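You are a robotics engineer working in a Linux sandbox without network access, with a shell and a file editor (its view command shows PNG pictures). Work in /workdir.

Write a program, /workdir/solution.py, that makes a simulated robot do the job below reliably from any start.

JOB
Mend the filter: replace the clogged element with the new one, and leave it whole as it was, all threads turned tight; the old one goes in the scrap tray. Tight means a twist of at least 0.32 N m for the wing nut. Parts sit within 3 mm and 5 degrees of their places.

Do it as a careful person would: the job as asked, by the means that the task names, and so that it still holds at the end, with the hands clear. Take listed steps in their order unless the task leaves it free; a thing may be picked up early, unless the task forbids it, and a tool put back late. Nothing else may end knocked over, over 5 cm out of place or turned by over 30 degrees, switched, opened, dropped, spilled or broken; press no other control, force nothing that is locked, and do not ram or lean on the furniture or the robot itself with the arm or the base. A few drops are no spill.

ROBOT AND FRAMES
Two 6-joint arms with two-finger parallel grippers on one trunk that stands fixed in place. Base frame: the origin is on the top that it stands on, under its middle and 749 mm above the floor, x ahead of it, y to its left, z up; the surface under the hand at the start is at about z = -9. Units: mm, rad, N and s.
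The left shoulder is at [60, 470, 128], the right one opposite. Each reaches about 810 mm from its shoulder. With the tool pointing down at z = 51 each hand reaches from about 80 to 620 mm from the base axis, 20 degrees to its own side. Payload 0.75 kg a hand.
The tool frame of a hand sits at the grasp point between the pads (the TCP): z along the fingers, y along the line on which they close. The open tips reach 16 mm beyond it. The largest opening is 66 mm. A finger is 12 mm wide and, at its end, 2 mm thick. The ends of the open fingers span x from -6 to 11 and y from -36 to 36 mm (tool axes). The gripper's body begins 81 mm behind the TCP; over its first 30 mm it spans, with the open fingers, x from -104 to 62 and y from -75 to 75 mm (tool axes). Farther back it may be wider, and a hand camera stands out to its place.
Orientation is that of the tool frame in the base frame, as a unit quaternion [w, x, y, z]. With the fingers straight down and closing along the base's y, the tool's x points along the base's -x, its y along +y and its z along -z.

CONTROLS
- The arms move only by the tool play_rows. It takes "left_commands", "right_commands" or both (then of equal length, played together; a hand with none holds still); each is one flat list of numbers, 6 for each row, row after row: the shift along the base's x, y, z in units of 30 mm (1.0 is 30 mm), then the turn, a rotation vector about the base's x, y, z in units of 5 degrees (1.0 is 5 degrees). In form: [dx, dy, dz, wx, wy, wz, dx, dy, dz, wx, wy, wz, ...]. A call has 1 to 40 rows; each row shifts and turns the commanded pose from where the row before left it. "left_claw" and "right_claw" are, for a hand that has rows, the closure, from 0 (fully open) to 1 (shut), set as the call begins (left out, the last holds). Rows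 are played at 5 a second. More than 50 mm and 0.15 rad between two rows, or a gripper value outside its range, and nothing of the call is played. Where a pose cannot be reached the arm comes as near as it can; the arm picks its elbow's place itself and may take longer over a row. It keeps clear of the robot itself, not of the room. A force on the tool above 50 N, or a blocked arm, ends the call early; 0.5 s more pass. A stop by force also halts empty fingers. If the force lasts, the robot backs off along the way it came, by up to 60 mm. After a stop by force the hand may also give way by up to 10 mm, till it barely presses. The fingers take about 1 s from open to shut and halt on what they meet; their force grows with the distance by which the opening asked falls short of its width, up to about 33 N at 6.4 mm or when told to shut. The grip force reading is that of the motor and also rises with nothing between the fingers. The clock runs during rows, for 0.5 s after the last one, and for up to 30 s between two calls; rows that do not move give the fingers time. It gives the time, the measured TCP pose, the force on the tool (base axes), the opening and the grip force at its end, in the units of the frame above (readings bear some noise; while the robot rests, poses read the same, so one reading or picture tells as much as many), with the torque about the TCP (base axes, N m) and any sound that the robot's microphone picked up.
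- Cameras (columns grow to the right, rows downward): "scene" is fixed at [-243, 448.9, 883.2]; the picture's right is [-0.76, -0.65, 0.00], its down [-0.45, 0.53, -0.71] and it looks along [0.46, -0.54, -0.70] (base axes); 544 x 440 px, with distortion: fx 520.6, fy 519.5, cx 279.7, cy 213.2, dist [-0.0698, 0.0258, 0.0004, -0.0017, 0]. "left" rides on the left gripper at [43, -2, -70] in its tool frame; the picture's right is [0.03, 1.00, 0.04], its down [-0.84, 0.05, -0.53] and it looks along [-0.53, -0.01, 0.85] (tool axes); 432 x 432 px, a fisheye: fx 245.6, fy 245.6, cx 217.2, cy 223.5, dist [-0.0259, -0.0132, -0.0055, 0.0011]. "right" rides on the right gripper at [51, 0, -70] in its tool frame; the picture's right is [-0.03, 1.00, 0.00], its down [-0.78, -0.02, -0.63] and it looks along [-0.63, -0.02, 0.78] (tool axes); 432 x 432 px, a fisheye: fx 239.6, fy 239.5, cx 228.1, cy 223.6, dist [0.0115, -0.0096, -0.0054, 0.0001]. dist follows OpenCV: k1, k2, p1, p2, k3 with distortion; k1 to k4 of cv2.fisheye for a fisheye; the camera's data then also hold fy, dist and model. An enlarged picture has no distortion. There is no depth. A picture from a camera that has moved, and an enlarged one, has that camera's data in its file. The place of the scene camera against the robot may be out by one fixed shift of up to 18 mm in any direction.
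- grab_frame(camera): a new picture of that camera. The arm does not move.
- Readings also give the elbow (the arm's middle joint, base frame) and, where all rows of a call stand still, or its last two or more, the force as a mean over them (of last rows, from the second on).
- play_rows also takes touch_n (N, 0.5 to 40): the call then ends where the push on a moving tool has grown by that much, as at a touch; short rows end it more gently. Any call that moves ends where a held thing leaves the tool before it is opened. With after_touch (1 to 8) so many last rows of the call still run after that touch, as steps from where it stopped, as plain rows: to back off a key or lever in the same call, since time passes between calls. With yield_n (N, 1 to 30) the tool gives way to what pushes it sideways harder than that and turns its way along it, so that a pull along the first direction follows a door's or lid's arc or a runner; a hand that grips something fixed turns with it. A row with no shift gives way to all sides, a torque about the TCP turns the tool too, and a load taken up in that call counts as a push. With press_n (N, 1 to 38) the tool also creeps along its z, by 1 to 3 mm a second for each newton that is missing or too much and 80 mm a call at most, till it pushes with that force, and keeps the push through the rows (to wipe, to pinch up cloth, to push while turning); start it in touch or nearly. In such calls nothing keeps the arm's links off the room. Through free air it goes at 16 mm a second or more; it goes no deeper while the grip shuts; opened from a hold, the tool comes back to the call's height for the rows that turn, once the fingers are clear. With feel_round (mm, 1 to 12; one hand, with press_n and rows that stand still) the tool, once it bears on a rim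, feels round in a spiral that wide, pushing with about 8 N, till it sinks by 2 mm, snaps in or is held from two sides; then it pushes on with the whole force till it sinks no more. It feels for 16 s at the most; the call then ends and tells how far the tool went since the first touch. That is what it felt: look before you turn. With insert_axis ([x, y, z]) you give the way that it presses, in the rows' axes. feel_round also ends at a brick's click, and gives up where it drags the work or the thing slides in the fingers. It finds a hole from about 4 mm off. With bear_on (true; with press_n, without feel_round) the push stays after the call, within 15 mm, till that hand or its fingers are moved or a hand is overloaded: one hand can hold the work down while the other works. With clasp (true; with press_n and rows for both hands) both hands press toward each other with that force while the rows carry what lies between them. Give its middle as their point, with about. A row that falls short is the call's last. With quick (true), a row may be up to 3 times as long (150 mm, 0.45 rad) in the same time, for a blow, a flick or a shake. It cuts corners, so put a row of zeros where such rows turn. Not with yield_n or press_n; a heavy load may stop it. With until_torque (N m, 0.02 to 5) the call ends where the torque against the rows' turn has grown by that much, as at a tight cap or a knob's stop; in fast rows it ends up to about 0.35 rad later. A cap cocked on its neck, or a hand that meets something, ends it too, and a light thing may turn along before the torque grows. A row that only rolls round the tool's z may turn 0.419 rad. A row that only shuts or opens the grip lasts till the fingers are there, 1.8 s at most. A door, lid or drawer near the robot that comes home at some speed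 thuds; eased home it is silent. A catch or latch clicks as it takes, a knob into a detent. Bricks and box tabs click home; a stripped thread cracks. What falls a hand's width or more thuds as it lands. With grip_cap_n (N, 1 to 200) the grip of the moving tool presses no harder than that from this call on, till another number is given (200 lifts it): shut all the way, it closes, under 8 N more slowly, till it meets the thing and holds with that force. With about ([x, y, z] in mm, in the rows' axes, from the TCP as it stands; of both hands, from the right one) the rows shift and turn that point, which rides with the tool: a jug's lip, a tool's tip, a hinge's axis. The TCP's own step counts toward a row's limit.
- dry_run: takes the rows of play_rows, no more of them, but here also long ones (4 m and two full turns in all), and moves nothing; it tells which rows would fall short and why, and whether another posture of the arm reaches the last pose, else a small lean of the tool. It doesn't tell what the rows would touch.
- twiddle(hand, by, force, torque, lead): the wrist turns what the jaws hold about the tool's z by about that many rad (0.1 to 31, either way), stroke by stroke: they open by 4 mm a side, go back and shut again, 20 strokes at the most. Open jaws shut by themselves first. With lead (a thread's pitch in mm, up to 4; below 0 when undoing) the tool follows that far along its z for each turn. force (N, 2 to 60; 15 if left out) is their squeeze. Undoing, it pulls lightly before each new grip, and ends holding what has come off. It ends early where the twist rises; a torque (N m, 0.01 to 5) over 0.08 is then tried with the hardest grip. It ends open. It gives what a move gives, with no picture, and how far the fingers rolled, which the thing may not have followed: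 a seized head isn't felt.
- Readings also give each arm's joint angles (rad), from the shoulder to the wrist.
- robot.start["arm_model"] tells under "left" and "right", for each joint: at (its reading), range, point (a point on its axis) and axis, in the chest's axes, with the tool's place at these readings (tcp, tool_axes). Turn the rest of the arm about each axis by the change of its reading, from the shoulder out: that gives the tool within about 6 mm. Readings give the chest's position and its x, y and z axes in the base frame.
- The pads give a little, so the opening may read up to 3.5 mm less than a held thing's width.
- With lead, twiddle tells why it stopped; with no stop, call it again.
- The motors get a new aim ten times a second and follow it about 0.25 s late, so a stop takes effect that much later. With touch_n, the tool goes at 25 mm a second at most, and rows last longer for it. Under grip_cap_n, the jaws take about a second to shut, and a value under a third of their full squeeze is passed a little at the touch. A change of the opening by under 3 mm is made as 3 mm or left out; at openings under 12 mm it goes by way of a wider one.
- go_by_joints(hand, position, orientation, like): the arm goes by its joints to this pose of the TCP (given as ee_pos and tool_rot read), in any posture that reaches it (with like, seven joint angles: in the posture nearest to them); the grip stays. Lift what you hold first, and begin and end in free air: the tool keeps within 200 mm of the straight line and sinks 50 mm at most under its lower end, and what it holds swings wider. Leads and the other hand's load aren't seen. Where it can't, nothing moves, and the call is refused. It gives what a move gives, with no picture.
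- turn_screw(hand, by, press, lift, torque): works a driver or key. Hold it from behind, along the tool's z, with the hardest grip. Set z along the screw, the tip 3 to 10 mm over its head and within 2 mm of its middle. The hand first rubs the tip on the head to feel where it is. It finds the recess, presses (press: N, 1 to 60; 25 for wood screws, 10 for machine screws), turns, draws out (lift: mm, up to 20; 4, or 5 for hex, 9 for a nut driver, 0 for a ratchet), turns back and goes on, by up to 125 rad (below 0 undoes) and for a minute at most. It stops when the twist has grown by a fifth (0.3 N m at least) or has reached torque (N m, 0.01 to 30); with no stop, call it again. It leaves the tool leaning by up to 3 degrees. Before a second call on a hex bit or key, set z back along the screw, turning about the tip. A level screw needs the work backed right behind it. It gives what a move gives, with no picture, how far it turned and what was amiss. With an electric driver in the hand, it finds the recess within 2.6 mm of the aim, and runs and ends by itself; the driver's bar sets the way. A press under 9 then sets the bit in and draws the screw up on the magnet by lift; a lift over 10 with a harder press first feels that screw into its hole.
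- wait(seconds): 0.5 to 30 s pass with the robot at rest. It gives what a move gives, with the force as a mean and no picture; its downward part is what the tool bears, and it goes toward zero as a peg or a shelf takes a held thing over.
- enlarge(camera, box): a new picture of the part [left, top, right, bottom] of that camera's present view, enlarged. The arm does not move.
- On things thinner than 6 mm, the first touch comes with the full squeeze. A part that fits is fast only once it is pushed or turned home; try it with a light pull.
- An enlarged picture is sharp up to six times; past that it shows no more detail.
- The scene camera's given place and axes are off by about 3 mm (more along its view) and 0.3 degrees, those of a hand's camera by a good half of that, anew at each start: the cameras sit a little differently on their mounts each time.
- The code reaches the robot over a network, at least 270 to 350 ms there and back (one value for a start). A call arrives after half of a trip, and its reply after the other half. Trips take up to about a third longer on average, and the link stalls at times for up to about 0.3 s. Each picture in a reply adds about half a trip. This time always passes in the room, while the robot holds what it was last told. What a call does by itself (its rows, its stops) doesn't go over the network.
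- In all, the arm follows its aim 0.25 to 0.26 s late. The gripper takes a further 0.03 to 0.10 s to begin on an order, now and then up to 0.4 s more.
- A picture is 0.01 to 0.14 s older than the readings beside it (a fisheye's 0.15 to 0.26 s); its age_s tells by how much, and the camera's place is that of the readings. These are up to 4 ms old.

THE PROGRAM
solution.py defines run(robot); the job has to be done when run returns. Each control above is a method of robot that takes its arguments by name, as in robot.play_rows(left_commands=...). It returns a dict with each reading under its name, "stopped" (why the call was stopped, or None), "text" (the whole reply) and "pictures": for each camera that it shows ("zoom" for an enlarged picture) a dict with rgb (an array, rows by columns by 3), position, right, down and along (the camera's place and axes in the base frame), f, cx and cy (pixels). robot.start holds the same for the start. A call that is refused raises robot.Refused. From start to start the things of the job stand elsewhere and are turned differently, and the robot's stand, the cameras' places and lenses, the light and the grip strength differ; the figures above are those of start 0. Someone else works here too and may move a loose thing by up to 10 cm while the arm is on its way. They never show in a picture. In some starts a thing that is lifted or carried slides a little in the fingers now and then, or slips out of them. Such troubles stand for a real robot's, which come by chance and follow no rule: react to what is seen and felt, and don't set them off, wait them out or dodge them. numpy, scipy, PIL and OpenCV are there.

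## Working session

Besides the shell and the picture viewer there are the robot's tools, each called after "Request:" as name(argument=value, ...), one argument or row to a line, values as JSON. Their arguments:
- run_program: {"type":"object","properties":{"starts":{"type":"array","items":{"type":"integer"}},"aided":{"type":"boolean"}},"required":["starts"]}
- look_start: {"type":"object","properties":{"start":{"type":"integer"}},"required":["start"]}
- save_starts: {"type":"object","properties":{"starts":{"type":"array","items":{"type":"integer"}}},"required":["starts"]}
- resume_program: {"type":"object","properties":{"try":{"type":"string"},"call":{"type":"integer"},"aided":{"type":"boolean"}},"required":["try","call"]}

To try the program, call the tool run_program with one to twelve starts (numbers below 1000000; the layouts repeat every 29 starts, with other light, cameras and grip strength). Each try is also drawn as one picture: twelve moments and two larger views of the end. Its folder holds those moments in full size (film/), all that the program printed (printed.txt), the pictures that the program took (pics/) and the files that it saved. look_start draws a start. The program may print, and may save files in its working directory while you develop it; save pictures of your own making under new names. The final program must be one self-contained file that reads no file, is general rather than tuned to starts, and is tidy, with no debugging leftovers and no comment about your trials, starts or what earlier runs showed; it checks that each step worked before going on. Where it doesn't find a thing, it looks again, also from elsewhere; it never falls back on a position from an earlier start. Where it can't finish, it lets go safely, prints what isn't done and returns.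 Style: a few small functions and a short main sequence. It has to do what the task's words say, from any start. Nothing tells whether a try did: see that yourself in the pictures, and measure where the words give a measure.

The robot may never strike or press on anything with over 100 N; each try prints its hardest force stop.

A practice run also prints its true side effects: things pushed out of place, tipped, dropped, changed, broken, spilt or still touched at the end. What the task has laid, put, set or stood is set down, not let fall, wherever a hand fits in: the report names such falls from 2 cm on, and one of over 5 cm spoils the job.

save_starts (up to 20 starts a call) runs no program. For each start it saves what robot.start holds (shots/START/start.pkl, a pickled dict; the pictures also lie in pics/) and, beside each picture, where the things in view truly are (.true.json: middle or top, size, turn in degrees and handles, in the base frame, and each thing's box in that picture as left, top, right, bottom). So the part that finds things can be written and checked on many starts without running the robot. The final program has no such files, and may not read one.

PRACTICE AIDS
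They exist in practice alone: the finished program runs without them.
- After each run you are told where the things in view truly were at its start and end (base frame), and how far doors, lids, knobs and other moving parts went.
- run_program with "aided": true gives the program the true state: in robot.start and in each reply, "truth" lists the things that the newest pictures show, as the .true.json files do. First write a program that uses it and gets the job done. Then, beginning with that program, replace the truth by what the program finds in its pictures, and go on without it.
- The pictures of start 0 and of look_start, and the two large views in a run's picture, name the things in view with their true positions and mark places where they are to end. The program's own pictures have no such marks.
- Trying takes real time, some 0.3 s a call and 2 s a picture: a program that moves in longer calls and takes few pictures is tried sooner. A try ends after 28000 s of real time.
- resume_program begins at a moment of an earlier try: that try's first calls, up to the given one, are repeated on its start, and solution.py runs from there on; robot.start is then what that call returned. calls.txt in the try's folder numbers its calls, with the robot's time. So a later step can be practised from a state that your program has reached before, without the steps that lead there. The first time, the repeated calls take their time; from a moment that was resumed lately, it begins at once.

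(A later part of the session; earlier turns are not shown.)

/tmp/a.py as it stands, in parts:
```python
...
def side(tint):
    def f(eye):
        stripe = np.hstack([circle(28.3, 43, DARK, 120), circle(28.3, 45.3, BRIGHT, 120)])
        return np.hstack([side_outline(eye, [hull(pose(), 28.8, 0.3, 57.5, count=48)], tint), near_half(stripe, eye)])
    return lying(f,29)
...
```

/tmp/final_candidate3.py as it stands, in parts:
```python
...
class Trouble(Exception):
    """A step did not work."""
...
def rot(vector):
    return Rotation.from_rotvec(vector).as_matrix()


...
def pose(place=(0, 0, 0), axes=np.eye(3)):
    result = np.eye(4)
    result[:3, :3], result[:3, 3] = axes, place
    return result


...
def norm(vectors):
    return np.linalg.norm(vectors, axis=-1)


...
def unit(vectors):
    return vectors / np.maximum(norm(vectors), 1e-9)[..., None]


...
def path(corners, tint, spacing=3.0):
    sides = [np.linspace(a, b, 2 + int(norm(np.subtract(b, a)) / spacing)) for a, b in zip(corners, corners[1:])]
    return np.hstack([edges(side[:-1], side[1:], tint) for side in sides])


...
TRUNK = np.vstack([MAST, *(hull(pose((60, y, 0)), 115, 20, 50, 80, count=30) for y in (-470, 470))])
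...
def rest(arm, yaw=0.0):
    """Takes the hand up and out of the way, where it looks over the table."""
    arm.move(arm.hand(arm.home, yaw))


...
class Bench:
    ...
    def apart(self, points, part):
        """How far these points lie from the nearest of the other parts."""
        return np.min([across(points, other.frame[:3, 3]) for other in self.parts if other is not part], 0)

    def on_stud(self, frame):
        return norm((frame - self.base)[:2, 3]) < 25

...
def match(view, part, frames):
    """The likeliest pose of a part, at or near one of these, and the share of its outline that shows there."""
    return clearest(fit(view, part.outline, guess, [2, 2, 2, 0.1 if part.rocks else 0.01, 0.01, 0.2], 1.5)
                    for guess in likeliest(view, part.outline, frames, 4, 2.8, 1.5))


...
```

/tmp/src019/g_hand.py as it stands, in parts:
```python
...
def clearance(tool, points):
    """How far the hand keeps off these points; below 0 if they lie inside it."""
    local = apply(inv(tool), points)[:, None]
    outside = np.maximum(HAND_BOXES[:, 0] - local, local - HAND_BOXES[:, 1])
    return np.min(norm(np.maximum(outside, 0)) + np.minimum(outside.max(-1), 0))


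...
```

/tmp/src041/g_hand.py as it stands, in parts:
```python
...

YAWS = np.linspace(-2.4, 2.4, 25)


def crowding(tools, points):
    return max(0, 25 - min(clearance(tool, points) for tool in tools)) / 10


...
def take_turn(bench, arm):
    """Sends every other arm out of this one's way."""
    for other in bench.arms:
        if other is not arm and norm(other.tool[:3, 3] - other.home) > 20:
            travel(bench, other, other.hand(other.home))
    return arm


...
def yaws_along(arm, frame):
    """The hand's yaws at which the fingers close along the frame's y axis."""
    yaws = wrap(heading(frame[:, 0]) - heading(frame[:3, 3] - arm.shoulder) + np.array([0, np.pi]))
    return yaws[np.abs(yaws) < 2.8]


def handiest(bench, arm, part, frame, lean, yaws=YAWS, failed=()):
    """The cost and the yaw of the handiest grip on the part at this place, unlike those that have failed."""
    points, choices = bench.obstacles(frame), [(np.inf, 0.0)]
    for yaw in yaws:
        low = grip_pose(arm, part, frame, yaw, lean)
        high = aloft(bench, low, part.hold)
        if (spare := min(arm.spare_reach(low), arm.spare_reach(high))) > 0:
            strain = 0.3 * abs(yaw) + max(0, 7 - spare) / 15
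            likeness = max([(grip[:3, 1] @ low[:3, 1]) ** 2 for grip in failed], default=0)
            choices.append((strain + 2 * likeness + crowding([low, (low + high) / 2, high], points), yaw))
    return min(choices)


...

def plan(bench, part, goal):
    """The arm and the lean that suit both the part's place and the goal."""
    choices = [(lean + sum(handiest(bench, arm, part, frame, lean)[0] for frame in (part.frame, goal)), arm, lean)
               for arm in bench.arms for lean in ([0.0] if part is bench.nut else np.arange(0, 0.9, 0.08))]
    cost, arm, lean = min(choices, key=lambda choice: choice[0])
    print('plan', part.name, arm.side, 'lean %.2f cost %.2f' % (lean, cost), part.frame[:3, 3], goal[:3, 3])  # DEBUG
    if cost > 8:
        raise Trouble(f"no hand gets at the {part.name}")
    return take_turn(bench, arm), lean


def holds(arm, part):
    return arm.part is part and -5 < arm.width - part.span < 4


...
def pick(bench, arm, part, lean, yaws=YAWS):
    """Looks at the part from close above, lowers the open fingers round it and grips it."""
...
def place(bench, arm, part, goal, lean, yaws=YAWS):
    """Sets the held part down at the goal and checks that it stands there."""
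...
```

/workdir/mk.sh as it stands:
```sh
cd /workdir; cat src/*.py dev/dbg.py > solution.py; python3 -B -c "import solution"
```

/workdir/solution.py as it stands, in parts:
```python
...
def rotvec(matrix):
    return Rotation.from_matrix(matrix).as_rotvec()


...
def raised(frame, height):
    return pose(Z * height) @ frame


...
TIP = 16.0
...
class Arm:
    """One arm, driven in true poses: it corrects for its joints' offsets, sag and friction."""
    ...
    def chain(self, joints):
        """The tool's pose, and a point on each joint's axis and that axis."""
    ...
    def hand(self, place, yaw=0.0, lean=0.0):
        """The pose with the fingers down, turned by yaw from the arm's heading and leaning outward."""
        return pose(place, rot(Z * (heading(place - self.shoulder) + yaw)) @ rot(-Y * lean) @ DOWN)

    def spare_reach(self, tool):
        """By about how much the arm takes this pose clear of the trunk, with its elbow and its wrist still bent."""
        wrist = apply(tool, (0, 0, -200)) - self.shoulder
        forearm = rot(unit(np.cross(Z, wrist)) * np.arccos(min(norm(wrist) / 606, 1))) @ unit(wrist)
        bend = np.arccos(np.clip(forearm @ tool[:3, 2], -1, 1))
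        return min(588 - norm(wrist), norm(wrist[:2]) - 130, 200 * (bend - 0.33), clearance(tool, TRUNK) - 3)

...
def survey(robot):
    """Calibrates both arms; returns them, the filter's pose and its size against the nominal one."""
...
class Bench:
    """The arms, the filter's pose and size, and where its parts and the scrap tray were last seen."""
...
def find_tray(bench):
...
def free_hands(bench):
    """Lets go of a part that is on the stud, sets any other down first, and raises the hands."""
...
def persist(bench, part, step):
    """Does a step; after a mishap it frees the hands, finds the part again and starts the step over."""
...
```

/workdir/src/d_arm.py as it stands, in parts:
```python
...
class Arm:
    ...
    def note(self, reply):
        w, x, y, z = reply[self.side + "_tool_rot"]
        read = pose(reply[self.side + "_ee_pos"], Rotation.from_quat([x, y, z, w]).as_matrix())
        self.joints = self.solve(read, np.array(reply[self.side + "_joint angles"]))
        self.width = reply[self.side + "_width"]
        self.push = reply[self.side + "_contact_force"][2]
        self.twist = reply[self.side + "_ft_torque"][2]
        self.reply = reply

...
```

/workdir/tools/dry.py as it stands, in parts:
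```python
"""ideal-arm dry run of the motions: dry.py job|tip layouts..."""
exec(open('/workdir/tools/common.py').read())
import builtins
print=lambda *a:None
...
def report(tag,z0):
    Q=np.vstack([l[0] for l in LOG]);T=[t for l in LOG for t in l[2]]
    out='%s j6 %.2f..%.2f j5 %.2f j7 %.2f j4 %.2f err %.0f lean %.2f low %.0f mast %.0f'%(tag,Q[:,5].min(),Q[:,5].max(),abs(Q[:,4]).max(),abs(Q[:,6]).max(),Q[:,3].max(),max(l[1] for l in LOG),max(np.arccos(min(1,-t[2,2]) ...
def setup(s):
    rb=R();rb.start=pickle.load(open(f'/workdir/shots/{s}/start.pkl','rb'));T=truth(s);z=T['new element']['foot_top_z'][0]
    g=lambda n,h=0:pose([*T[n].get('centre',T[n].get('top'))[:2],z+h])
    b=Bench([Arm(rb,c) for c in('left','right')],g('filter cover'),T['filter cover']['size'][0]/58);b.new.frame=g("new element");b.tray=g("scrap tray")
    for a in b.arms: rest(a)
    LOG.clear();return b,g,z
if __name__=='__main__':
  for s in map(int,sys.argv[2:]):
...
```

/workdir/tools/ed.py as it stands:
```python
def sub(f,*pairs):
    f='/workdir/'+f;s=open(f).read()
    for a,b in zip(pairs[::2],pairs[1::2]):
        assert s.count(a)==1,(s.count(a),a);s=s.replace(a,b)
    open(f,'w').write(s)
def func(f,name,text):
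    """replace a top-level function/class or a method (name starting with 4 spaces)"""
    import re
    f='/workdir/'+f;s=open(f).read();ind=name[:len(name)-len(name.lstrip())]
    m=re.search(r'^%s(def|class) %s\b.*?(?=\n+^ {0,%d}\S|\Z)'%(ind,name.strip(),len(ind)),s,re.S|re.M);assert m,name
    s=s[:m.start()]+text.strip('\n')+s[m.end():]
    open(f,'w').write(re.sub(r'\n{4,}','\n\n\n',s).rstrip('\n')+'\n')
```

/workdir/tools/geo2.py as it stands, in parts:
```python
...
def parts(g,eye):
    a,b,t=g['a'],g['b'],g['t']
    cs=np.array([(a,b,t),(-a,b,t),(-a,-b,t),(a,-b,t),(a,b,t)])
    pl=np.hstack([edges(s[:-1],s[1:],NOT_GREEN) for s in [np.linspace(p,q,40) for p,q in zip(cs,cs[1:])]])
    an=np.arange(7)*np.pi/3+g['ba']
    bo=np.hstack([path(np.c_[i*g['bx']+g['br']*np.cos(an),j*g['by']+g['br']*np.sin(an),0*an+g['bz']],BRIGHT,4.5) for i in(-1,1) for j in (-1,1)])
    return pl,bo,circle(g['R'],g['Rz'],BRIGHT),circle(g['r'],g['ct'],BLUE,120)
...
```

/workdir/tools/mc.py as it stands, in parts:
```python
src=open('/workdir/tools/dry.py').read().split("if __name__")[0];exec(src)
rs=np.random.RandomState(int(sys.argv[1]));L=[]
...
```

View /workdir/runs/042_start156/film.png

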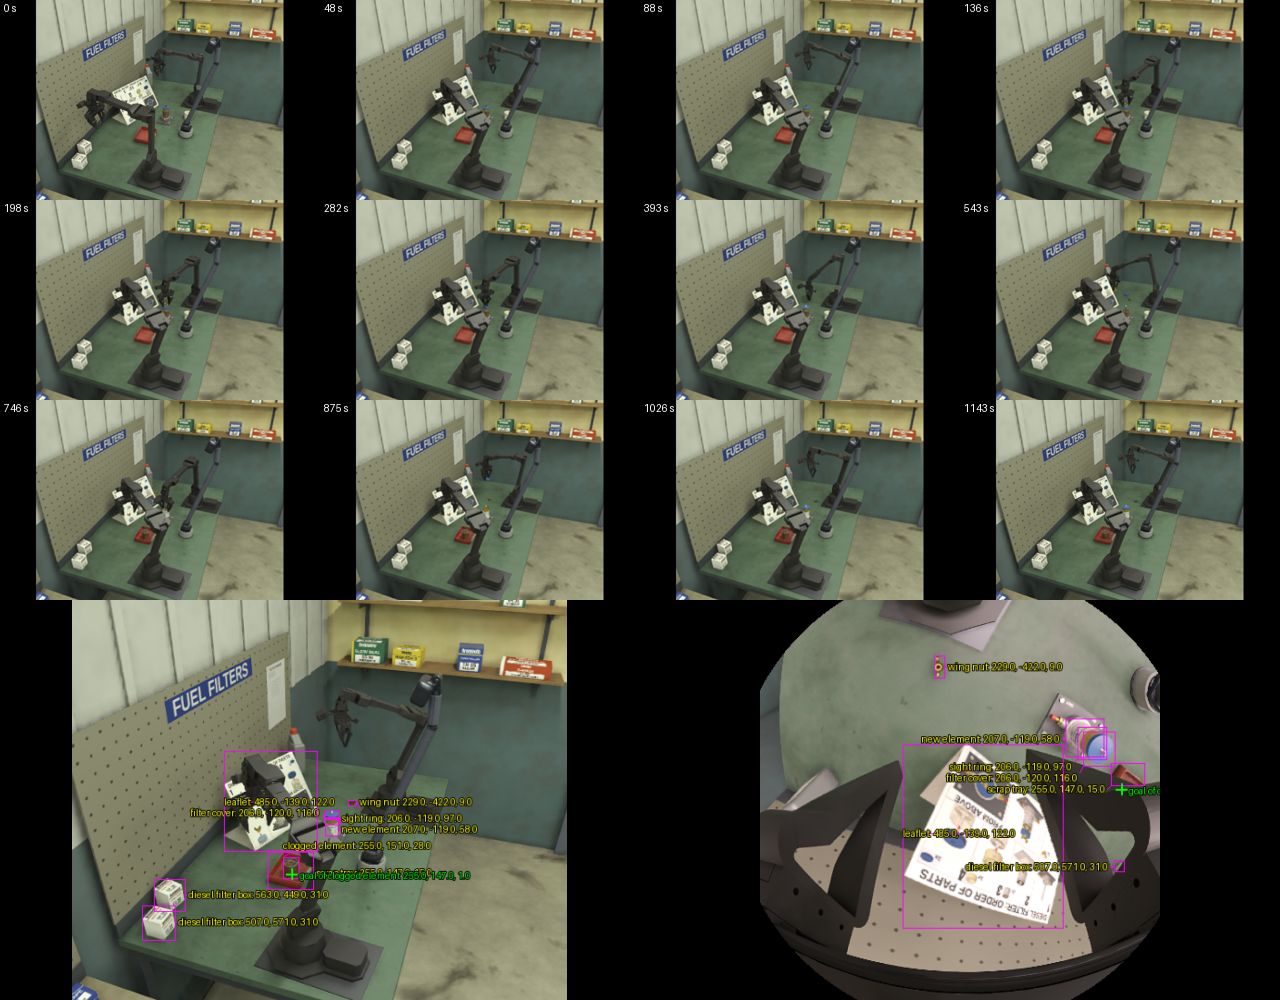

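```bash
cd /workdir; python3 - <<'E'
import sys
sys.path.insert(0,'/workdir/tools')
from ed import *
func('src/g_hand.py','plan','''
def plan(bench, part, goal):
    """The arm and the lean that suit both the part's place and the goal; best upright, else leaning outward."""
    choices = []
    for arm, lean in itertools.product(bench.arms, LEANS):
        yaws = YAWS if part.round or bench.on_stud(part.frame) else yaws_along(arm, part.frame)
        cost = handiest(bench, arm, part, part.frame, lean, yaws)[0] + handiest(bench, arm, part, goal, lean)[0]
        choices.append((cost + abs(lean) * (4 if lean < 0 or part is bench.nut else 1), arm, lean))
    cost, arm, lean = min(choices, key=lambda choice: choice[0])
    print('plan', part.name, arm.side, 'lean %.2f cost %.2f' % (lean, cost), part.frame[:3, 3], goal[:3, 3])  # DEBUG
    if cost > 8:
        raise Trouble(f"no hand gets at the {part.name}")
    return take_turn(bench, arm), lean
''')
sub('src/g_hand.py','YAWS = np.linspace(-2.4, 2.4, 25)\n','YAWS = np.linspace(-2.4, 2.4, 25)\nLEANS = np.arange(-7, 12) * 0.08\n')
E
cat > tools/mc2.py <<'E'
"""coverage of plan for parts moved from their logged parking spots"""
src=open('/workdir/tools/dry.py').read().split("if __name__")[0];exec(src)
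import re,time
rs=np.random.RandomState(1);done=set();k0,kn=map(int,sys.argv[1:3])
for f in sorted(glob.glob('/workdir/runs/0[34]*/log.txt'),reverse=True):
    s=int(f.split('start')[1].split('/')[0].split('_')[0])%29
    if s in done or s%kn!=k0: continue
    spots={}
    for l in open(f):
        m=re.match(r'plan (wing nut|cover|sight ring) .*\] \[(.*)\]',l)
        if m: spots.setdefault(m[1],np.array(m[2].split(),float))
    if len(spots)<3: continue
    done.add(s);b,g,z=setup(s);out=[]
    for p in b.parts[:3]:
        sp=pose([*spots[p.name][:2],z]);t=time.process_time();a,l=plan(b,p,sp);t=time.process_time()-t;p.frame=sp;out.append('%s%.2f'%(a.side[0],l))
    b.old.frame=b.tray;b.new.frame=b.new.seat
    for p in b.parts[2::-1]:
        sp=p.frame
        for k in range(7):
            e=sp[:2,3]+unit(rs.randn(2))*rs.uniform(70,100)*(k>0)
            if np.abs(np.abs(e)-(50,470)).max()<125 or b.apart(np.r_[e,0],p)<75 or norm(e)<90: continue
            p.frame=pose([*e,z],rot(Z*rs.uniform(0,6.3)))
            for a in b.arms: a.part=None;a.joints=np.array(a.robot.start[a.side+'_joint angles']);rest(a)
            LOG.clear()
            try:
                a,l=plan(b,p,p.seat);pick(b,a,p,l);place(b,a,p,p.seat,l);Q=np.vstack([x[0] for x in LOG]);m=min(clearance(t,TRUNK) for x in LOG for t in x[2]);er=max(x[1] for x in LOG);r=report(p.name[:3]+a.side[0],z)
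                if Q[:,5].min()<.25 or Q[:,5].max()>2.2 or m<0 or er>3: out.append('\n   BAD %s %s m%.0f'%(e.round(),r,m))
                elif l<0 or (l and p is b.nut): out.append('%s%d%s%.2f'%(p.name[0],k,e.astype(int),l))
            except Trouble as tr: out.append('\n   FAIL %s %s'%(e.round(),tr))
        p.frame=p.seat
    builtins.print(s,*out,flush=True)
E
cd tools; nproc; for k in 0 1 2 3; do OMP_NUM_THREADS=1 timeout 560 python3 mc2.py $k 4 > /tmp/mc$k.txt 2>&1 & done; wait; cat /tmp/mc[0-3].txt
```

```text
2
28 l0.00 l0.00 l0.00 w4[236 459]-0.40 w5[271 480]-0.16 w6[258 478]-0.08
24 l0.00 l0.00 l0.00 s3[ 32 310]-0.48 
   BAD [28. 95.] covl j6 0.23..1.92 j5 2.47 j7 2.74 j4 2.55 err 0 lean 0.80 low 8 mast 25 m25 w1[193 300]-0.08 w3[233 166]0.08 w5[197 316]-0.16 w6[224 138]-0.24
20 r0.00 r0.00 r0.00 c4[  59 -333]-0.48 w3[ 280 -238]0.40
12 r0.00 r0.00 r0.00 c1[ 218 -507]-0.48 w1[ 23 -98]-0.40
4 r0.00 r0.00 r0.00 s1[ 231 -482]-0.40 w1[ 265 -375]-0.08
0 r0.00 r0.00 r0.00 w1[ 225 -377]-0.32 w4[ 279 -275]0.32
8 r0.00 r0.00 r0.00 c1[ 238 -389]-0.08 w3[ 239 -371]-0.08
25 r0.00 r0.00 r0.00 
   BAD [ 201. -465.] winr j6 1.12..1.96 j5 0.14 j7 0.30 j4 2.51 err 0 lean 0.48 low 41 mast 177 m-0
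21 r0.00 r0.00 r0.00 c2[ 207 -404]-0.48
5 l0.00 l0.00 l0.00
1 r0.00 r0.00 r0.00 w2[ 73 -68]-0.24
26 r0.00 r0.00 r0.00 w1[ 148 -117]0.40 w2[ 208 -116]-0.08
22 r0.00 r0.00 r0.00 c5[ 115 -325]-0.56 c6[  87 -318]-0.56 w1[ 247 -387]0.24 w3[ 235 -397]-0.24
14 l0.00 l0.00 l0.00 w2[-39 114]-0.08 w4[ -8 101]-0.24
6 r0.00 r0.00 r0.00 w3[ 200 -417]-0.56 w5[ 204 -364]-0.40
2 r0.00 r0.00 r0.00 w2[ 197 -324]-0.08 w3[ 321 -204]-0.16 w4[ 191 -314]-0.16
10 r0.00 r0.00 r0.00 s5[ 192 -367]-0.48 w2[ 252 -544]-0.16 w3[ 215 -477]-0.56
27 l0.00 l0.00 l0.00 
   BAD [  3. 325.] covl j6 1.22..1.96 j5 0.54 j7 1.29 j4 2.39 err 0 lean 0.56 low 29 mast -3 m-3 c5[131 284]-0.08 c6[ 36 320]-0.48 w4[181 113]-0.08
23 l0.00 l0.00 l0.00 s2[ 45 312]-0.48 c5[ 59 267]-0.08 w2[206 128]0.32 w6[74 57]-0.32
19 r0.00 r0.00 r0.00 s1[  49 -331]-0.48 
   BAD [  45. -340.] sigr j6 1.13..2.12 j5 0.08 j7 0.12 j4 2.53 err 0 lean 0.48 low 43 mast 44 m-0 w4[ 260 -393]-0.08 w5[ 250 -540]-0.16 w6[ 250 -388]-0.16
11 r0.00 r0.00 r0.00 w2[ 234 -376]-0.24
3 r0.00 r0.00 r0.00 s1[ -80 -334]-0.16 c1[  55 -269]-0.08 
   FAIL [ 182. -507.] no hand gets at the wing nut w4[ 221 -559]-0.24 w5[ 227 -593]-0.16 
   FAIL [ 184. -498.] no hand gets at the wing nut
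7 r0.00 r0.00 r0.00 s6[  -3 -301]-0.32 w3[ 220 -427]-0.48
```

```bash
cd /workdir; python3 - <<'E'
import sys
sys.path.insert(0,'/workdir/tools')
from ed import *
sub('src/g_hand.py','(4 if lean < 0 or','(12 if lean < 0 or',
'''            choices.append((strain + 2 * likeness + crowding([low, (low + high) / 2, high], points), yaw))''',
'''            squeeze = crowding([low, (low + high) / 2, high], points)
            choices.append((strain + 2 * likeness + squeeze * max(1, squeeze / 2), yaw))''',
'''    if cost > 8:
        raise Trouble(f"the {arm.side} hand does''','''    if cost > HOPELESS:
        raise Trouble(f"the {arm.side} hand does''',
'''    if cost > 8:
        raise Trouble(f"no hand''','''    if cost > HOPELESS:
        raise Trouble(f"no hand''',
'LEANS = np.arange(-7, 12) * 0.08\n','LEANS = np.arange(-7, 12) * 0.08\nHOPELESS = 18  # no grip that costs more is tried\n')
E
cd tools; for k in 0 1; do OMP_NUM_THREADS=1 timeout 570 python3 mc2.py $k 2 > /tmp/mc$k.txt 2>&1 & done; wait; cat /tmp/mc[01].txt
```

```text
28 l0.00 l0.00 l0.00 w4[236 459]-0.24
26 r0.00 r0.00 r0.00
24 l0.00 l0.00 l0.00 s1[ 41 333]-0.40 s6[ -8 330]-0.32
22 r0.00 r0.00 r0.00
20 r0.00 r0.00 r0.00 c2[  41 -322]-0.32 c4[  96 -312]-0.24
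12 r0.00 r0.00 r0.00 c1[ 209 -463]-0.40 c4[ 210 -467]-0.40 w3[ 170 -133]-0.32 
   BAD [ 41. -85.] winr j6 0.10..1.92 j5 2.94 j7 3.04 j4 2.58 err 0 lean 0.91 low -1 mast 15 m15
14 l0.00 l0.00 l0.00
6 r0.00 r0.00 r0.00
4 r0.00 r0.00 r0.00
2 r0.00 r0.00 r0.00
0 r0.00 r0.00 r0.00 w1[ 222 -400]-0.16
10 r0.00 r0.00 r0.00 
   BAD [ 11. -94.] covr j6 0.24..1.92 j5 2.57 j7 2.86 j4 2.58 err 0 lean 0.90 low 1 mast 22 m22 
   FAIL [ 220. -456.] no hand gets at the wing nut w3[ 204 -433]-0.40 
   FAIL [ 217. -509.] no hand gets at the wing nut
8 r0.00 r0.00 r0.00 w1[ 299 -240]-0.08
27 l0.00 l0.00 l0.00 
   BAD [  3. 325.] covl j6 0.50..2.06 j5 1.07 j7 2.95 j4 2.32 err 0 lean 0.88 low 1 mast 17 m-1 c6[ 36 320]-0.24
25 r0.00 r0.00 r0.00
23 l0.00 l0.00 l0.00 
   BAD [ 37. 342.] sigl j6 1.12..1.92 j5 0.46 j7 1.27 j4 2.53 err 0 lean 0.48 low 43 mast 4 m-1 c1[126 335]-0.40 c4[ 85 332]-0.40
21 r0.00 r0.00 r0.00
19 r0.00 r0.00 r0.00 s3[  86 -307]-0.08 s5[   6 -326]-0.32
11 r0.00 r0.00 r0.00
5 l0.00 l0.00 l0.00
3 r0.00 r0.00 r0.00 s2[  22 -322]-0.32 w2[ 243 -426]-0.08 w4[ 227 -440]-0.32
1 r0.00 r0.00 r0.00
7 r0.00 r0.00 r0.00 w1[ 226 -461]-0.32 w3[ 215 -468]-0.32
```

```bash
cd /workdir; cat > dev/e12.py <<'E'

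def run(robot):
    arm=Arm(robot,'right');rest(arm)
    shown=set()
    for bearing in (0,0.8,1.57):
      for yaw in (0,1.57,2.6):
        out=[]
        for r in range(200,100,-10):
            t=arm.hand(arm.shoulder*[1,1,0]+rot(Z*bearing)@X*r+Z*12,yaw)
            a=arm.chain(arm.aim)[0];h=raised(t,180)
            rows=[*np.r_[(h-a)[:3,3]/30,np.degrees(rotvec(h[:3,:3]@a[:3,:3].T))/5],0,0,-6,0,0,0]
            txt=robot.dry_run(right_commands=[float(v) for v in rows])['text']
            import re
            key=re.sub(r'[-\d.]+','',txt)
            if key not in shown and len(shown)<5: shown.add(key);builtins.print(bearing,yaw,r,txt[:400])
            out.append('%d:%d'%(r,len(key)))
        builtins.print(bearing,yaw,*out)
E
sh mk.sh; cat dev/e12.py >> solution.py
```

```text
(no output)
```

Request:
run_program(
  starts=[11],
  aided=true,
)

```text
start 11: the program ran to its end; ended at 37 s after 92 calls; force stops 0; side effects: none; picture: runs/043_start11/film.png
truly, at the start (base frame, mm): new element middle [54.0, -214.0, 24.0], turned 68.0 degrees; sight ring middle [207.0, -120.0, 97.0], turned -86.0 degrees; filter cover middle [207.0, -120.0, 116.0], turned -86.0 degrees; wing nut middle [207.0, -120.0, 134.0], turned -86.0 degrees; clogged element middle [207.0, -120.0, 58.0], turned -86.0 degrees; scrap tray top [255.0, 147.0, 1.0], turned -86.0 degrees; leaflet middle [485.0, -139.0, 122.0], turned -104.0 degrees; diesel filter box middle [507.0, 571.0, 31.0], turned -85.0 degrees; diesel filter box middle [563.0, 449.0, 31.0], turned -96.0 degrees
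truly, at the end (base frame, mm): new element middle [54.0, -214.0, 24.0], turned 68.0 degrees; sight ring middle [207.0, -120.0, 97.0], turned -86.0 degrees; filter cover middle [207.0, -120.0, 116.0], turned -86.0 degrees; wing nut middle [207.0, -120.0, 134.0], turned -86.0 degrees; clogged element middle [207.0, -120.0, 58.0], turned -86.0 degrees; scrap tray top [255.0, 147.0, 1.0], turned -86.0 degrees; diesel filter box middle [507.0, 571.0, 31.0], turned -85.0 degrees; diesel filter box middle [563.0, 449.0, 31.0], turned -96.0 degrees; leaflet middle [485.0, -139.0, 122.0], turned -104.0 degrees
0 0 200 every row is in reach
0 0 160 right hand would fall short: row 2 (row 2: the arm would meet the robot's body; short by 4.0 mm and 0.0 rad; no clear posture reaches the last pose from here; it does with the tool turned by [-0.192, 0.192, 0.0] rad about the base axes)
0 0 110 right hand would fall short: row 2 (row 2: the arm would meet the robot's body; short by 93.0 mm and 0.0 rad; no clear posture reaches the last pose from here)
0 0 200:21 190:21 180:21 170:21 160:214 150:214 140:214 130:214 120:214 110:150
0 1.57 200:21 190:21 180:21 170:214 160:214 150:214 140:150 130:150 120:150 110:150
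0 2.6 200:21 190:21 180:21 170:21 160:214 150:214 140:214 130:150 120:150 110:150
0.8 0 200:21 190:21 180:21 170:21 160:21 150:21 140:21 130:214 120:214 110:150
0.8 1.57 200:21 190:21 180:21 170:214 160:214 150:150 140:150 130:150 120:150 110:150
0.8 2.6 200:21 190:21 180:21 170:21 160:214 150:214 140:214 130:150 120:150 110:150
1.57 0 200:21 190:21 180:21 170:21 160:214 150:214 140:214 130:214 120:214 110:150
1.57 1.57 200:21 190:21 180:214 170:214 160:214 150:214 140:150 130:150 120:150 110:150
1.57 2.6 200 right hand would fall short: row 1, 2 (row 1: joint 6 at its end (1 is at the shoulder); short by 43.0 mm and 0.454 rad; another posture of the arm reaches the last pose)
1.57 2.6 150 right hand would fall short: row 1, 2 (row 1: joint 6 at its end (1 is at the shoulder); short by 38.0 mm and 0.419 rad; no clear posture reaches the last pose from here; it does with the tool turned by [-0.14, -0.227, 0.0] rad about the base axes)
1.57 2.6 200:156 190:156 180:156 170:156 160:156 150:220 140:220 130:220 120:156 110:156
```

```bash
cd /workdir; python3 - <<'E'
import sys
sys.path.insert(0,'/workdir/tools')
from ed import *
sub('src/g_hand.py','''    choices = []
    for arm, lean in itertools.product(bench.arms, LEANS):''','''    choices, leans = [], LEANS[LEANS < 0.6 + part.hold / 100]  # any more, and the hand would meet the table
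    for arm, lean in itertools.product(bench.arms, leans):''')
E
cat > dev/e13.py <<'E'

def run(robot):
    b=Bench(*survey(robot));find_tray(b);a=b.arms[0];sg=-np.sign(a.shoulder[1])
    def near(r,be):
        g=pose(a.shoulder*[1,1,0]+rot(Z*be*sg)@X*r+Z*b.base[2,3])
        return partial(shift,destination=lambda bench,part:None if norm((part.frame-g)[:2,3])<15 else g)
    try:
        for part,step in ((b.new,find_upright),(b.nut,partial(shift,destination=aside)),(b.nut,near(168,-0.1)),(b.cover,near(165,1.5)),(b.cover,partial(shift,destination=on_seat)),(b.nut,tighten)):
            persist(b,part,step)
    except Trouble as t: print('Stopped',t)
    free_hands(b);take_turn(b,None)
E
sh mk.sh; cat dev/e13.py >> solution.py
```

```text
(no output)
```

Request:
run_program(
  starts=[0,2,23,28],
  aided=true,
)

```text
start 0: the program ran to its end; ended at 919 s after 443 calls; force stops 0; side effects: none; picture: runs/044_start0/film.png
truly, at the start (base frame, mm): new element middle [213.0, -194.0, 21.0], turned -160.0 degrees; sight ring middle [311.0, -165.0, 104.0], turned -86.0 degrees; filter cover middle [311.0, -165.0, 125.0], turned -86.0 degrees; wing nut middle [311.0, -165.0, 148.0], turned 155.0 degrees; clogged element middle [311.0, -165.0, 59.0], turned -86.0 degrees; scrap tray top [182.0, 94.0, -5.0], turned -56.0 degrees; diesel filter box middle [606.0, 526.0, 26.0], turned -118.0 degrees
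truly, at the end (base frame, mm): new element middle [213.0, -194.0, 21.0], turned -160.0 degrees; sight ring middle [311.0, -165.0, 104.0], turned -86.0 degrees; filter cover middle [311.0, -165.0, 125.0], turned -86.0 degrees; wing nut middle [415.0, -499.0, 4.0], turned 143.0 degrees; clogged element middle [311.0, -165.0, 59.0], turned -86.0 degrees; scrap tray top [182.0, 94.0, -5.0], turned -56.0 degrees; scrap tray middle [182.0, 94.0, 8.0], turned -56.0 degrees
Mishap: the wing nut did not come down on the table
Mishap: the wing nut is not where it was expected
Mishap: the right hand does not get at the wing nut
Mishap: the right hand does not get at the wing nut
Mishap: no hand gets at the wing nut
Mishap: the right hand does not get at the wing nut
Mishap: the wing nut is not where it was expected
Stopped the wing nut could not be handled

start 2: the program ran to its end; ended at 902 s after 407 calls; force stops 0; side effects: none; picture: runs/044_start2/film.png
truly, at the start (base frame, mm): new element middle [353.0, -245.0, 26.0], turned -103.0 degrees; sight ring middle [302.0, -66.0, 107.0], turned -89.0 degrees; filter cover middle [302.0, -66.0, 128.0], turned -89.0 degrees; wing nut middle [302.0, -66.0, 150.0], turned -176.0 degrees; clogged element middle [302.0, -66.0, 63.0], turned -89.0 degrees; scrap tray top [356.0, 195.0, -1.0], turned -75.0 degrees; scrap tray middle [356.0, 195.0, 12.0], turned -75.0 degrees; leaflet middle [610.0, -15.0, 123.0], turned -94.0 degrees
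truly, at the end (base frame, mm): new element middle [353.0, -245.0, 26.0], turned -103.0 degrees; sight ring middle [302.0, -66.0, 107.0], turned -89.0 degrees; filter cover middle [302.0, -66.0, 128.0], turned -89.0 degrees; wing nut middle [214.0, -519.0, 2.0], turned -169.0 degrees; clogged element middle [302.0, -66.0, 63.0], turned -89.0 degrees; scrap tray top [356.0, 195.0, -1.0], turned -75.0 degrees; scrap tray middle [356.0, 195.0, 12.0], turned -75.0 degrees
Mishap: the wing nut is not where it was expected
Mishap: the right arm did not follow
Mishap: the right arm did not follow
Mishap: the right arm did not follow
Mishap: the right arm did not follow
Mishap: the right arm did not follow
Mishap: the right arm did not follow
Stopped the wing nut could not be handled

start 23: the program ran to its end; ended at 1009 s after 489 calls; force stops 0; side effects: none; picture: runs/044_start23/film.png
truly, at the start (base frame, mm): new element middle [262.0, -177.0, 21.0], turned -172.0 degrees; sight ring middle [299.0, 35.0, 94.0], turned -88.0 degrees; filter cover middle [299.0, 35.0, 113.0], turned -88.0 degrees; wing nut middle [299.0, 35.0, 133.0], turned 107.0 degrees; clogged element middle [299.0, 35.0, 55.0], turned -88.0 degrees; scrap tray top [312.0, 255.0, -2.0], turned -92.0 degrees; scrap tray middle [312.0, 255.0, 13.0], turned -92.0 degrees; leaflet middle [580.0, 114.0, 128.0], turned -102.0 degrees
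truly, at the end (base frame, mm): new element middle [262.0, -177.0, 21.0], turned -172.0 degrees; sight ring middle [299.0, 35.0, 94.0], turned -88.0 degrees; filter cover middle [299.0, 35.0, 113.0], turned 49.0 degrees; wing nut middle [215.0, 486.0, 5.0], turned 63.0 degrees; clogged element middle [299.0, 35.0, 55.0], turned -88.0 degrees; scrap tray top [312.0, 255.0, -2.0], turned -92.0 degrees; scrap tray middle [312.0, 255.0, 13.0], turned -92.0 degrees
Mishap: the wing nut is not where it was expected
Mishap: the left arm did not follow
Mishap: no hand gets at the wing nut
Mishap: no hand gets at the wing nut
Mishap: no hand gets at the wing nut
Mishap: no hand gets at the wing nut
Mishap: no hand gets at the wing nut
Mishap: no hand gets at the wing nut
Mishap: no hand gets at the wing nut
Stopped the wing nut could not be handled

start 28: the program ran to its end; ended at 966 s after 461 calls; force stops 0; side effects: none; picture: runs/044_start28/film.png
truly, at the start (base frame, mm): new element middle [233.0, -32.0, 21.0], turned 75.0 degrees; sight ring middle [317.0, 29.0, 94.0], turned -89.0 degrees; filter cover middle [317.0, 29.0, 113.0], turned -89.0 degrees; wing nut middle [317.0, 29.0, 131.0], turned -89.0 degrees; clogged element middle [317.0, 29.0, 54.0], turned -89.0 degrees; scrap tray top [164.0, 268.0, -3.0], turned -119.0 degrees; scrap tray middle [164.0, 268.0, 10.0], turned -119.0 degrees; leaflet middle [519.0, -3.0, 136.0], turned -97.0 degrees; test oil bottle middle [639.0, -531.0, 108.0], turned -107.0 degrees
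truly, at the end (base frame, mm): new element middle [233.0, -32.0, 21.0], turned 75.0 degrees; sight ring middle [316.0, 29.0, 94.0], turned -89.0 degrees; filter cover middle [317.0, 28.0, 113.0], turned -89.0 degrees; wing nut middle [215.0, 486.0, 5.0], turned -119.0 degrees; clogged element middle [316.0, 29.0, 54.0], turned -89.0 degrees; scrap tray top [178.0, 261.0, -3.0], turned -117.0 degrees; scrap tray middle [178.0, 261.0, 10.0], turned -117.0 degrees
Mishap: the wing nut is not where it was expected
Mishap: no hand gets at the wing nut
Mishap: no hand gets at the wing nut
Mishap: no hand gets at the wing nut
Mishap: no hand gets at the wing nut
Mishap: no hand gets at the wing nut
Mishap: no hand gets at the wing nut
Mishap: no hand gets at the wing nut
Stopped the wing nut could not be handled
```

```bash
cd /workdir; for s in 28 2 0; do echo == $s; grep -vE '^  (off|on|tight) |ways|^tray|^mount' runs/044_start$s/log.txt | awk '/^plan wing nut/{n++} n>=3' | cut -c1-150 | head -24; done
```

```text
== 28
plan wing nut left lean 0.00 cost 2.65 [354.7 405.2 -10.7] [227.2 486.9  -9. ]
    see19 wing nut 0.93 d [-0.2  0.4 -0.5] seat [  37.2  375.3 -127.1] tilt [ 0.7 -0.3] hand [ 2.7  0.8 88.9]
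    see20 wing nut 0.94 d [ 0.2 -0.4  0.4] seat [  37.4  374.9 -126.7] tilt [0.7 0. ] hand [ 1.4 -1.  46.3]
    lower 20.5/4/0 14.8/3/0 10.5/3/0 7.0/4/0 5.2/4/0 2.7/3/1 -0.2/2/1
  shut t496 [-0.4  0.4 -1. ] q7 0.27 lag -0.002 Fz 1.9 T -0.05 w 16.6
    see21 wing nut 0.88 d [ 0.1  0.2 -0.1] seat [-90.9 456.9 -56.8] tilt [0.8 0.6] hand [ 0.9  0.  17. ]
    lower 6.0/4/1 5.6/4/2 5.7/0/3 5.2/0/4 5.6/3/5 5.6/3/6 5.6/4/7
    see22 wing nut 0.16 d [-6.8 -4.2  0.2] seat [ -92.9  451.6 -107.5] tilt [0.1 0. ] hand [ 8.3  2.8 62.1]
Mishap: the wing nut is not where it was expected
    see23 wing nut 0.09 d [ 2.1 -1.7 10.7] seat [ 2.1 -1.7 10.7] tilt [-0.5  0.4] hand [-3.1 -0.9 60. ]
    see24 wing nut 0.31 d [ 9.7 -3.3 -0.4] seat [ 202.4  101.4 -125.4] tilt [-0.3 -0.1] hand [-345.8  -43.5  335.6]
    see25 wing nut 0.97 d [ 2.2  5.4 -2. ] seat [-100.1  460.1 -127. ] tilt [ 0.7 -0.3] hand [100.9 100.3 338.5]
    see26 wing nut 0.84 d [-0.3 -0.7 -0.1] seat [-100.4  459.4 -127.1] tilt [ 0.4 -0.3] hand [133.3 171.  339.6]
plan cover left lean 0.40 cost 3.37 [317.3  30.3 104.1] [ 71.7 305.5  -9. ]
    see27 cover 0.82 d [-0.1  0.1 -0.2] seat [-0.1  0.1 -0.2] tilt [-0.4  0.6] hand [34.4  0.4 83.9]
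    see28 cover 0.75 d [-0.5  0.1  0.3] seat [-0.6  0.2  0. ] tilt [0.  0.5] hand [15.7 -1.2 36.9]
    lower 12.8/5/0 7.0/3/1 5.4/4/0 3.7/3/0 3.0/3/1 -0.9/2/1
  shut t624 [-0.2  0.1 -0.3] q7 -0.03 lag 0.000 Fz -0.3 T 0.07 w 53.0
    see29 cover 0.98 d [-0.3 -0.3  0.1] seat [-245.8  274.3  -44.2] tilt [0.1 0.2] hand [ 7.   0.  17.2]
    lower 18.8/4/0 13.1/4/0 8.4/3/0 6.3/2/0 3.7/2/0 2.7/13/0 2.5/20/1
    see30 cover 0.98 d [0.1 0.  0.1] seat [-245.7  275.  -110.4] tilt [ 0.  -0.3] hand [16.6  0.3 40.6]
plan cover left lean 0.32 cost 3.35 [ 71.6 305.3  -6.3] [317.3  30.3 104.1]
    see31 cover 0.95 d [ 0.1  0.5 -0.1] seat [-245.5  275.5 -110.5] tilt [ 0.  -0.4] hand [27.6  0.1 84.6]
    see32 cover 0.97 d [-0.3 -0.5  0.1] seat [-245.8  275.  -110.4] tilt [ 0.  -0.2] hand [13.1 -0.1 35.2]
== 2
plan wing nut right lean 0.00 cost 2.64 [ 125.1 -155.2   -8.4] [ 227.2 -486.8   -9.8]
    see18 wing nut 0.99 d [ 0.4 -0.1 -0.5] seat [-177.3  -93.3 -139. ] tilt [-0.1  0.2] hand [ 1.5 -1.6 89.6]
    see19 wing nut 0.99 d [-0.5  0.1  0.5] seat [-177.8  -93.1 -138.4] tilt [0.1 0.2] hand [ 1.9  0.7 48.9]
    lower 25.3/2/0 19.4/3/0 13.7/3/0 9.4/2/1 6.8/3/1 3.3/2/1 0.9/2/0
  shut t469 [-0.2 -0.  -0.8] q7 -0.34 lag 0.001 Fz 2.6 T 0.05 w 18.6
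    see20 wing nut 0.89 d [ 0.4 -0.6  0.3] seat [ -76.4 -425.5  -68.8] tilt [ 0.3 -0. ] hand [ 0.9  0.1 17. ]
    lower 6.8/1/2 6.5/2/3 6.2/2/4 6.8/2/5 7.0/2/6 7.2/3/7 7.2/3/8
    see21 wing nut 0.05 d [ 3.5 -8.1 -0.5] seat [ -60.9 -427.8 -120.1] tilt [0. 0.] hand [-6.7 -3.5 67.5]
Mishap: the wing nut is not where it was expected
    see22 wing nut 0.10 d [ 3.3 -0.3  5.7] seat [ 3.3 -0.3  5.7] tilt [-0.1  0.1] hand [-2.9 -3.  67.2]
    see23 wing nut~102 0.97 d [15.7  2.2 -1.6] seat [ -82.1 -460.8 -141.5] tilt [7.5 0.9] hand [ 116.8 -129.7  339.8]
    see24 wing nut~102 0.97 d [ 0.6 -0.4 -2. ] seat [ -81.5 -461.1 -143.4] tilt [ 6.4 -0.3] hand [ 152.1 -201.8  341.8]
plan wing nut right lean 0.00 cost 4.87 [ 220.7 -522.8  -11.4] [ 220.7 -522.8  -11.4]
room 120.0
    see25 wing nut~102 0.92 d [-2.9  0.7  3.6] seat [ -85.  -460.1 -137.9] tilt [9.2 1.2] hand [ 4.1 -0.9 83.1]
Mishap: the right arm did not follow
    see26 wing nut 0.09 d [ 3.4 -2.6  8.3] seat [ 3.4 -2.6  8.3] tilt [-0.  -0.1] hand [ 0.8 -4.  69.6]
    see27 wing nut~102 0.95 d [15.8  6.9 -0.9] seat [ -82.  -461.1 -140.7] tilt [8. 1.] hand [ 113.4 -128.2  340.9]
    see28 wing nut~102 0.96 d [ 0.   0.4 -1.1] seat [ -82.  -460.6 -141.8] tilt [5.6 1. ] hand [ 150.3 -199.   342.9]
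plan wing nut right lean 0.00 cost 4.80 [ 220.8 -523.1  -10.6] [ 220.8 -523.1  -10.6]
room 120.0
    see29 wing nut~102 0.92 d [-2.8  0.8  2.7] seat [ -84.8 -460.3 -138. ] tilt [9.4 1.4] hand [ 4.6 -1.  83.9]
Mishap: the right arm did not follow
    see30 wing nut 0.09 d [ 3.  -2.9 11.6] seat [ 3.  -2.9 11.6] tilt [-0.1  0. ] hand [ 1.  -3.2 67. ]
== 0
plan wing nut right lean 0.00 cost 2.61 [ 305.  -370.7  -11.2] [ 227.3 -486.6  -12.6]
    see13 wing nut 0.94 d [-0.2  0.4 -0.9] seat [  -0.3 -204.5 -140.5] tilt [ 0.3 -0. ] hand [ 1.2  1.3 89.2]
    see14 wing nut 0.88 d [ 0.2 -0.3  0.8] seat [  -0.1 -204.8 -139.7] tilt [0.1 0.1] hand [ 1.7 -0.2 48.7]
    lower 23.4/3/0 16.8/2/0 9.6/1/0 6.4/3/0 4.3/4/0 1.5/4/0 -0.2/2/0
  shut t337 [-0.2 -0.  -0.3] q7 -0.22 lag 0.001 Fz 0.5 T 0.03 w 18.8
    see15 wing nut 0.78 d [ 0.2 -0.2  0.4] seat [ -79.1 -321.2  -72.6] tilt [0.5 0.1] hand [ 1.1  0.1 17.4]
    lower 19.3/4/0 13.1/4/0 13.1/3/0 12.8/2/2 12.6/3/3 12.9/3/5 12.9/4/7
Mishap: the wing nut did not come down on the table
room 120.0
    see16 wing nut 0.67 d [-0.1 -0.2 -1.1] seat [ -19.9 -255.3  -63.8] tilt [0.4 0.3] hand [ 0.9  0.1 18.5]
    lower 14.6/3/5 11.2/2/6 7.6/2/6 5.7/2/6 4.4/2/6 1.3/6/7 1.0/12/7
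    see17 wing nut 0.92 d [-3.4  0.6 -6.5] seat [ -28.5 -257.  -139.9] tilt [ 0.1 -0.8] hand [ 4.   2.4 70.4]
    see18 wing nut 0.09 d [2.7 0.1 8.4] seat [2.7 0.1 8.4] tilt [-0.2  0.1] hand [-3.  -0.5 59.5]
    see19 wing nut 0.18 d [-2.1 14.2  0.5] seat [   7.8  -50.  -140.5] tilt [-0.2 -0.2] hand [-126.2   86.1  339.9]
    see20 wing nut~102 0.56 d [11.3 -5.   1.5] seat [-108.8    0.9 -139.5] tilt [ 1.2 -3.1] hand [-53.2 190.3 339.3]
    see21 wing nut 0.94 d [ 2.5 -6.2 -3.3] seat [ -27.5 -255.3 -144.3] tilt [ 0.  -0.4] hand [ 10.9 -70.7 344.6]
    see22 wing nut 0.91 d [ 0.8 -1.4 -0.4] seat [ -26.7 -256.7 -144.8] tilt [-0.1  0. ] hand [ -28.3 -143.6  345.5]
plan wing nut right lean 0.00 cost 3.10 [ 277.5 -421.2  -15.9] [ 227.3 -486.6  -12.6]
    see23 wing nut 0.93 d [-1.  -0.7  3.5] seat [ -28.5 -256.1 -140.8] tilt [-0. -0.] hand [ 0.8  0.2 83.1]
    see24 wing nut 0.95 d [ 0.  -0.4  1.4] seat [ -28.5 -256.5 -139.5] tilt [-0. -0.] hand [ 2.2 -1.6 46.9]
    lower 23.6/4/0 17.3/4/0 11.1/4/0 7.7/4/0 5.0/4/0 2.3/3/0 -0.5/3/0
  shut t531 [-0.1 -0.3 -0.6] q7 -1.27 lag -0.005 Fz 2.7 T 0.07 w 18.8
    see25 wing nut 0.88 d [-0.   0.   0.4] seat [ -78.4 -321.5  -72.1] tilt [ 0.4 -0.3] hand [ 1.2  0.  17.2]
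    lower 7.2/4/2 6.9/4/3 7.0/1/3 6.6/4/4 6.8/2/5 6.5/3/6 6.5/4/7
```

```bash
cd /workdir; cat > dev/e12.py <<'E'

def run(robot):
    arm=Arm(robot,'right');rest(arm);a=arm.chain(arm.aim)[0];D=[]
    def tool(r,be,yaw,lean,z): return arm.hand(arm.shoulder*[1,1,0]+rot(Z*be)@X*r+Z*z,yaw,lean)@pose(-TIP*Z)
    def ok(t):
        h=raised(t,180)
        rows=[*np.r_[(h-a)[:3,3]/30,np.degrees(rotvec(h[:3,:3]@a[:3,:3].T))/5],0,0,-6,0,0,0]
        txt=robot.dry_run(right_commands=[float(v) for v in rows])['text'];D.append((t,txt))
        return 'every row' in txt
    def least(f,*c):
        lo,hi=100,228
        while hi-lo>4:
            m=(lo+hi)//2
            if f(tool(m,*c)): hi=m
            else: lo=m
        return hi
    for z,bes in ((-12,(-.4,0,.6,1.2,1.57)),(25,(0,1.57))):
      for be in bes:
        for lean in (-.3,0,.3):
            builtins.print(z,be,lean,*['%d/%d'%(least(ok,be,yaw,lean,z),least(lambda t:arm.spare_reach(t)>0,be,yaw,lean,z)) for yaw in (-2.4,-1.57,-.8,0,.8,1.5)])
    pickle.dump(D,open('guard.pkl','wb'))
E
sh mk.sh; cat dev/e12.py >> solution.py
```

```text
(no output)
```

Request:
run_program(
  starts=[11],
  aided=true,
)

```text
start 11: the program ran to its end; ended at 237 s after 632 calls; force stops 0; side effects: none; picture: runs/045_start11/film.png
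truly, at the start (base frame, mm): new element middle [54.0, -214.0, 24.0], turned 68.0 degrees; sight ring middle [207.0, -120.0, 97.0], turned -86.0 degrees; filter cover middle [207.0, -120.0, 116.0], turned -86.0 degrees; wing nut middle [207.0, -120.0, 134.0], turned -86.0 degrees; clogged element middle [207.0, -120.0, 58.0], turned -86.0 degrees; scrap tray top [255.0, 147.0, 1.0], turned -86.0 degrees; leaflet middle [485.0, -139.0, 122.0], turned -104.0 degrees; diesel filter box middle [507.0, 571.0, 31.0], turned -85.0 degrees; diesel filter box middle [563.0, 449.0, 31.0], turned -96.0 degrees
truly, at the end (base frame, mm): new element middle [54.0, -214.0, 24.0], turned 68.0 degrees; sight ring middle [207.0, -120.0, 97.0], turned -86.0 degrees; filter cover middle [207.0, -120.0, 116.0], turned -86.0 degrees; wing nut middle [207.0, -120.0, 134.0], turned -86.0 degrees; clogged element middle [207.0, -120.0, 58.0], turned -86.0 degrees; scrap tray top [255.0, 147.0, 1.0], turned -86.0 degrees; diesel filter box middle [507.0, 571.0, 31.0], turned -85.0 degrees; diesel filter box middle [563.0, 449.0, 31.0], turned -96.0 degrees; leaflet middle [485.0, -139.0, 122.0], turned -104.0 degrees
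-12 -0.4 -0.3 228/228 196/188 160/164 124/164 152/168 188/188
-12 -0.4 0 228/164 196/172 180/180 176/188 176/176 196/176
-12 -0.4 0.3 228/160 192/188 204/228 208/220 200/228 196/192
-12 0 -0.3 208/228 188/188 160/168 124/164 160/168 184/188
-12 0 0 172/164 188/172 176/180 168/188 176/180 188/176
-12 0 0.3 156/156 184/188 200/228 200/220 196/228 192/192
-12 0.6 -0.3 200/228 196/188 156/168 120/164 160/164 192/184
-12 0.6 0 176/168 196/176 180/176 176/188 180/180 196/176
-12 0.6 0.3 152/156 196/188 200/228 208/220 200/228 196/192
-12 1.2 -0.3 208/228 188/192 160/164 124/164 152/160 176/184
-12 1.2 0 168/168 184/176 176/172 164/188 168/180 184/176
-12 1.2 0.3 148/160 180/188 196/228 196/220 188/228 188/192
-12 1.57 -0.3 204/228 180/192 148/160 120/164 160/160 188/180
-12 1.57 0 172/172 188/176 164/176 172/188 176/176 188/176
-12 1.57 0.3 152/164 188/192 188/228 200/220 200/228 184/192
25 0 -0.3 180/188 172/172 156/156 124/132 152/156 168/172
25 0 0 164/164 172/172 172/160 136/140 168/160 172/176
25 0 0.3 152/156 168/172 184/184 160/208 184/184 176/176
25 1.57 -0.3 188/180 168/176 144/160 120/132 156/164 168/176
25 1.57 0 168/172 172/176 160/172 136/140 172/172 168/176
25 1.57 0.3 152/164 172/176 184/192 156/208 188/192 168/176
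```

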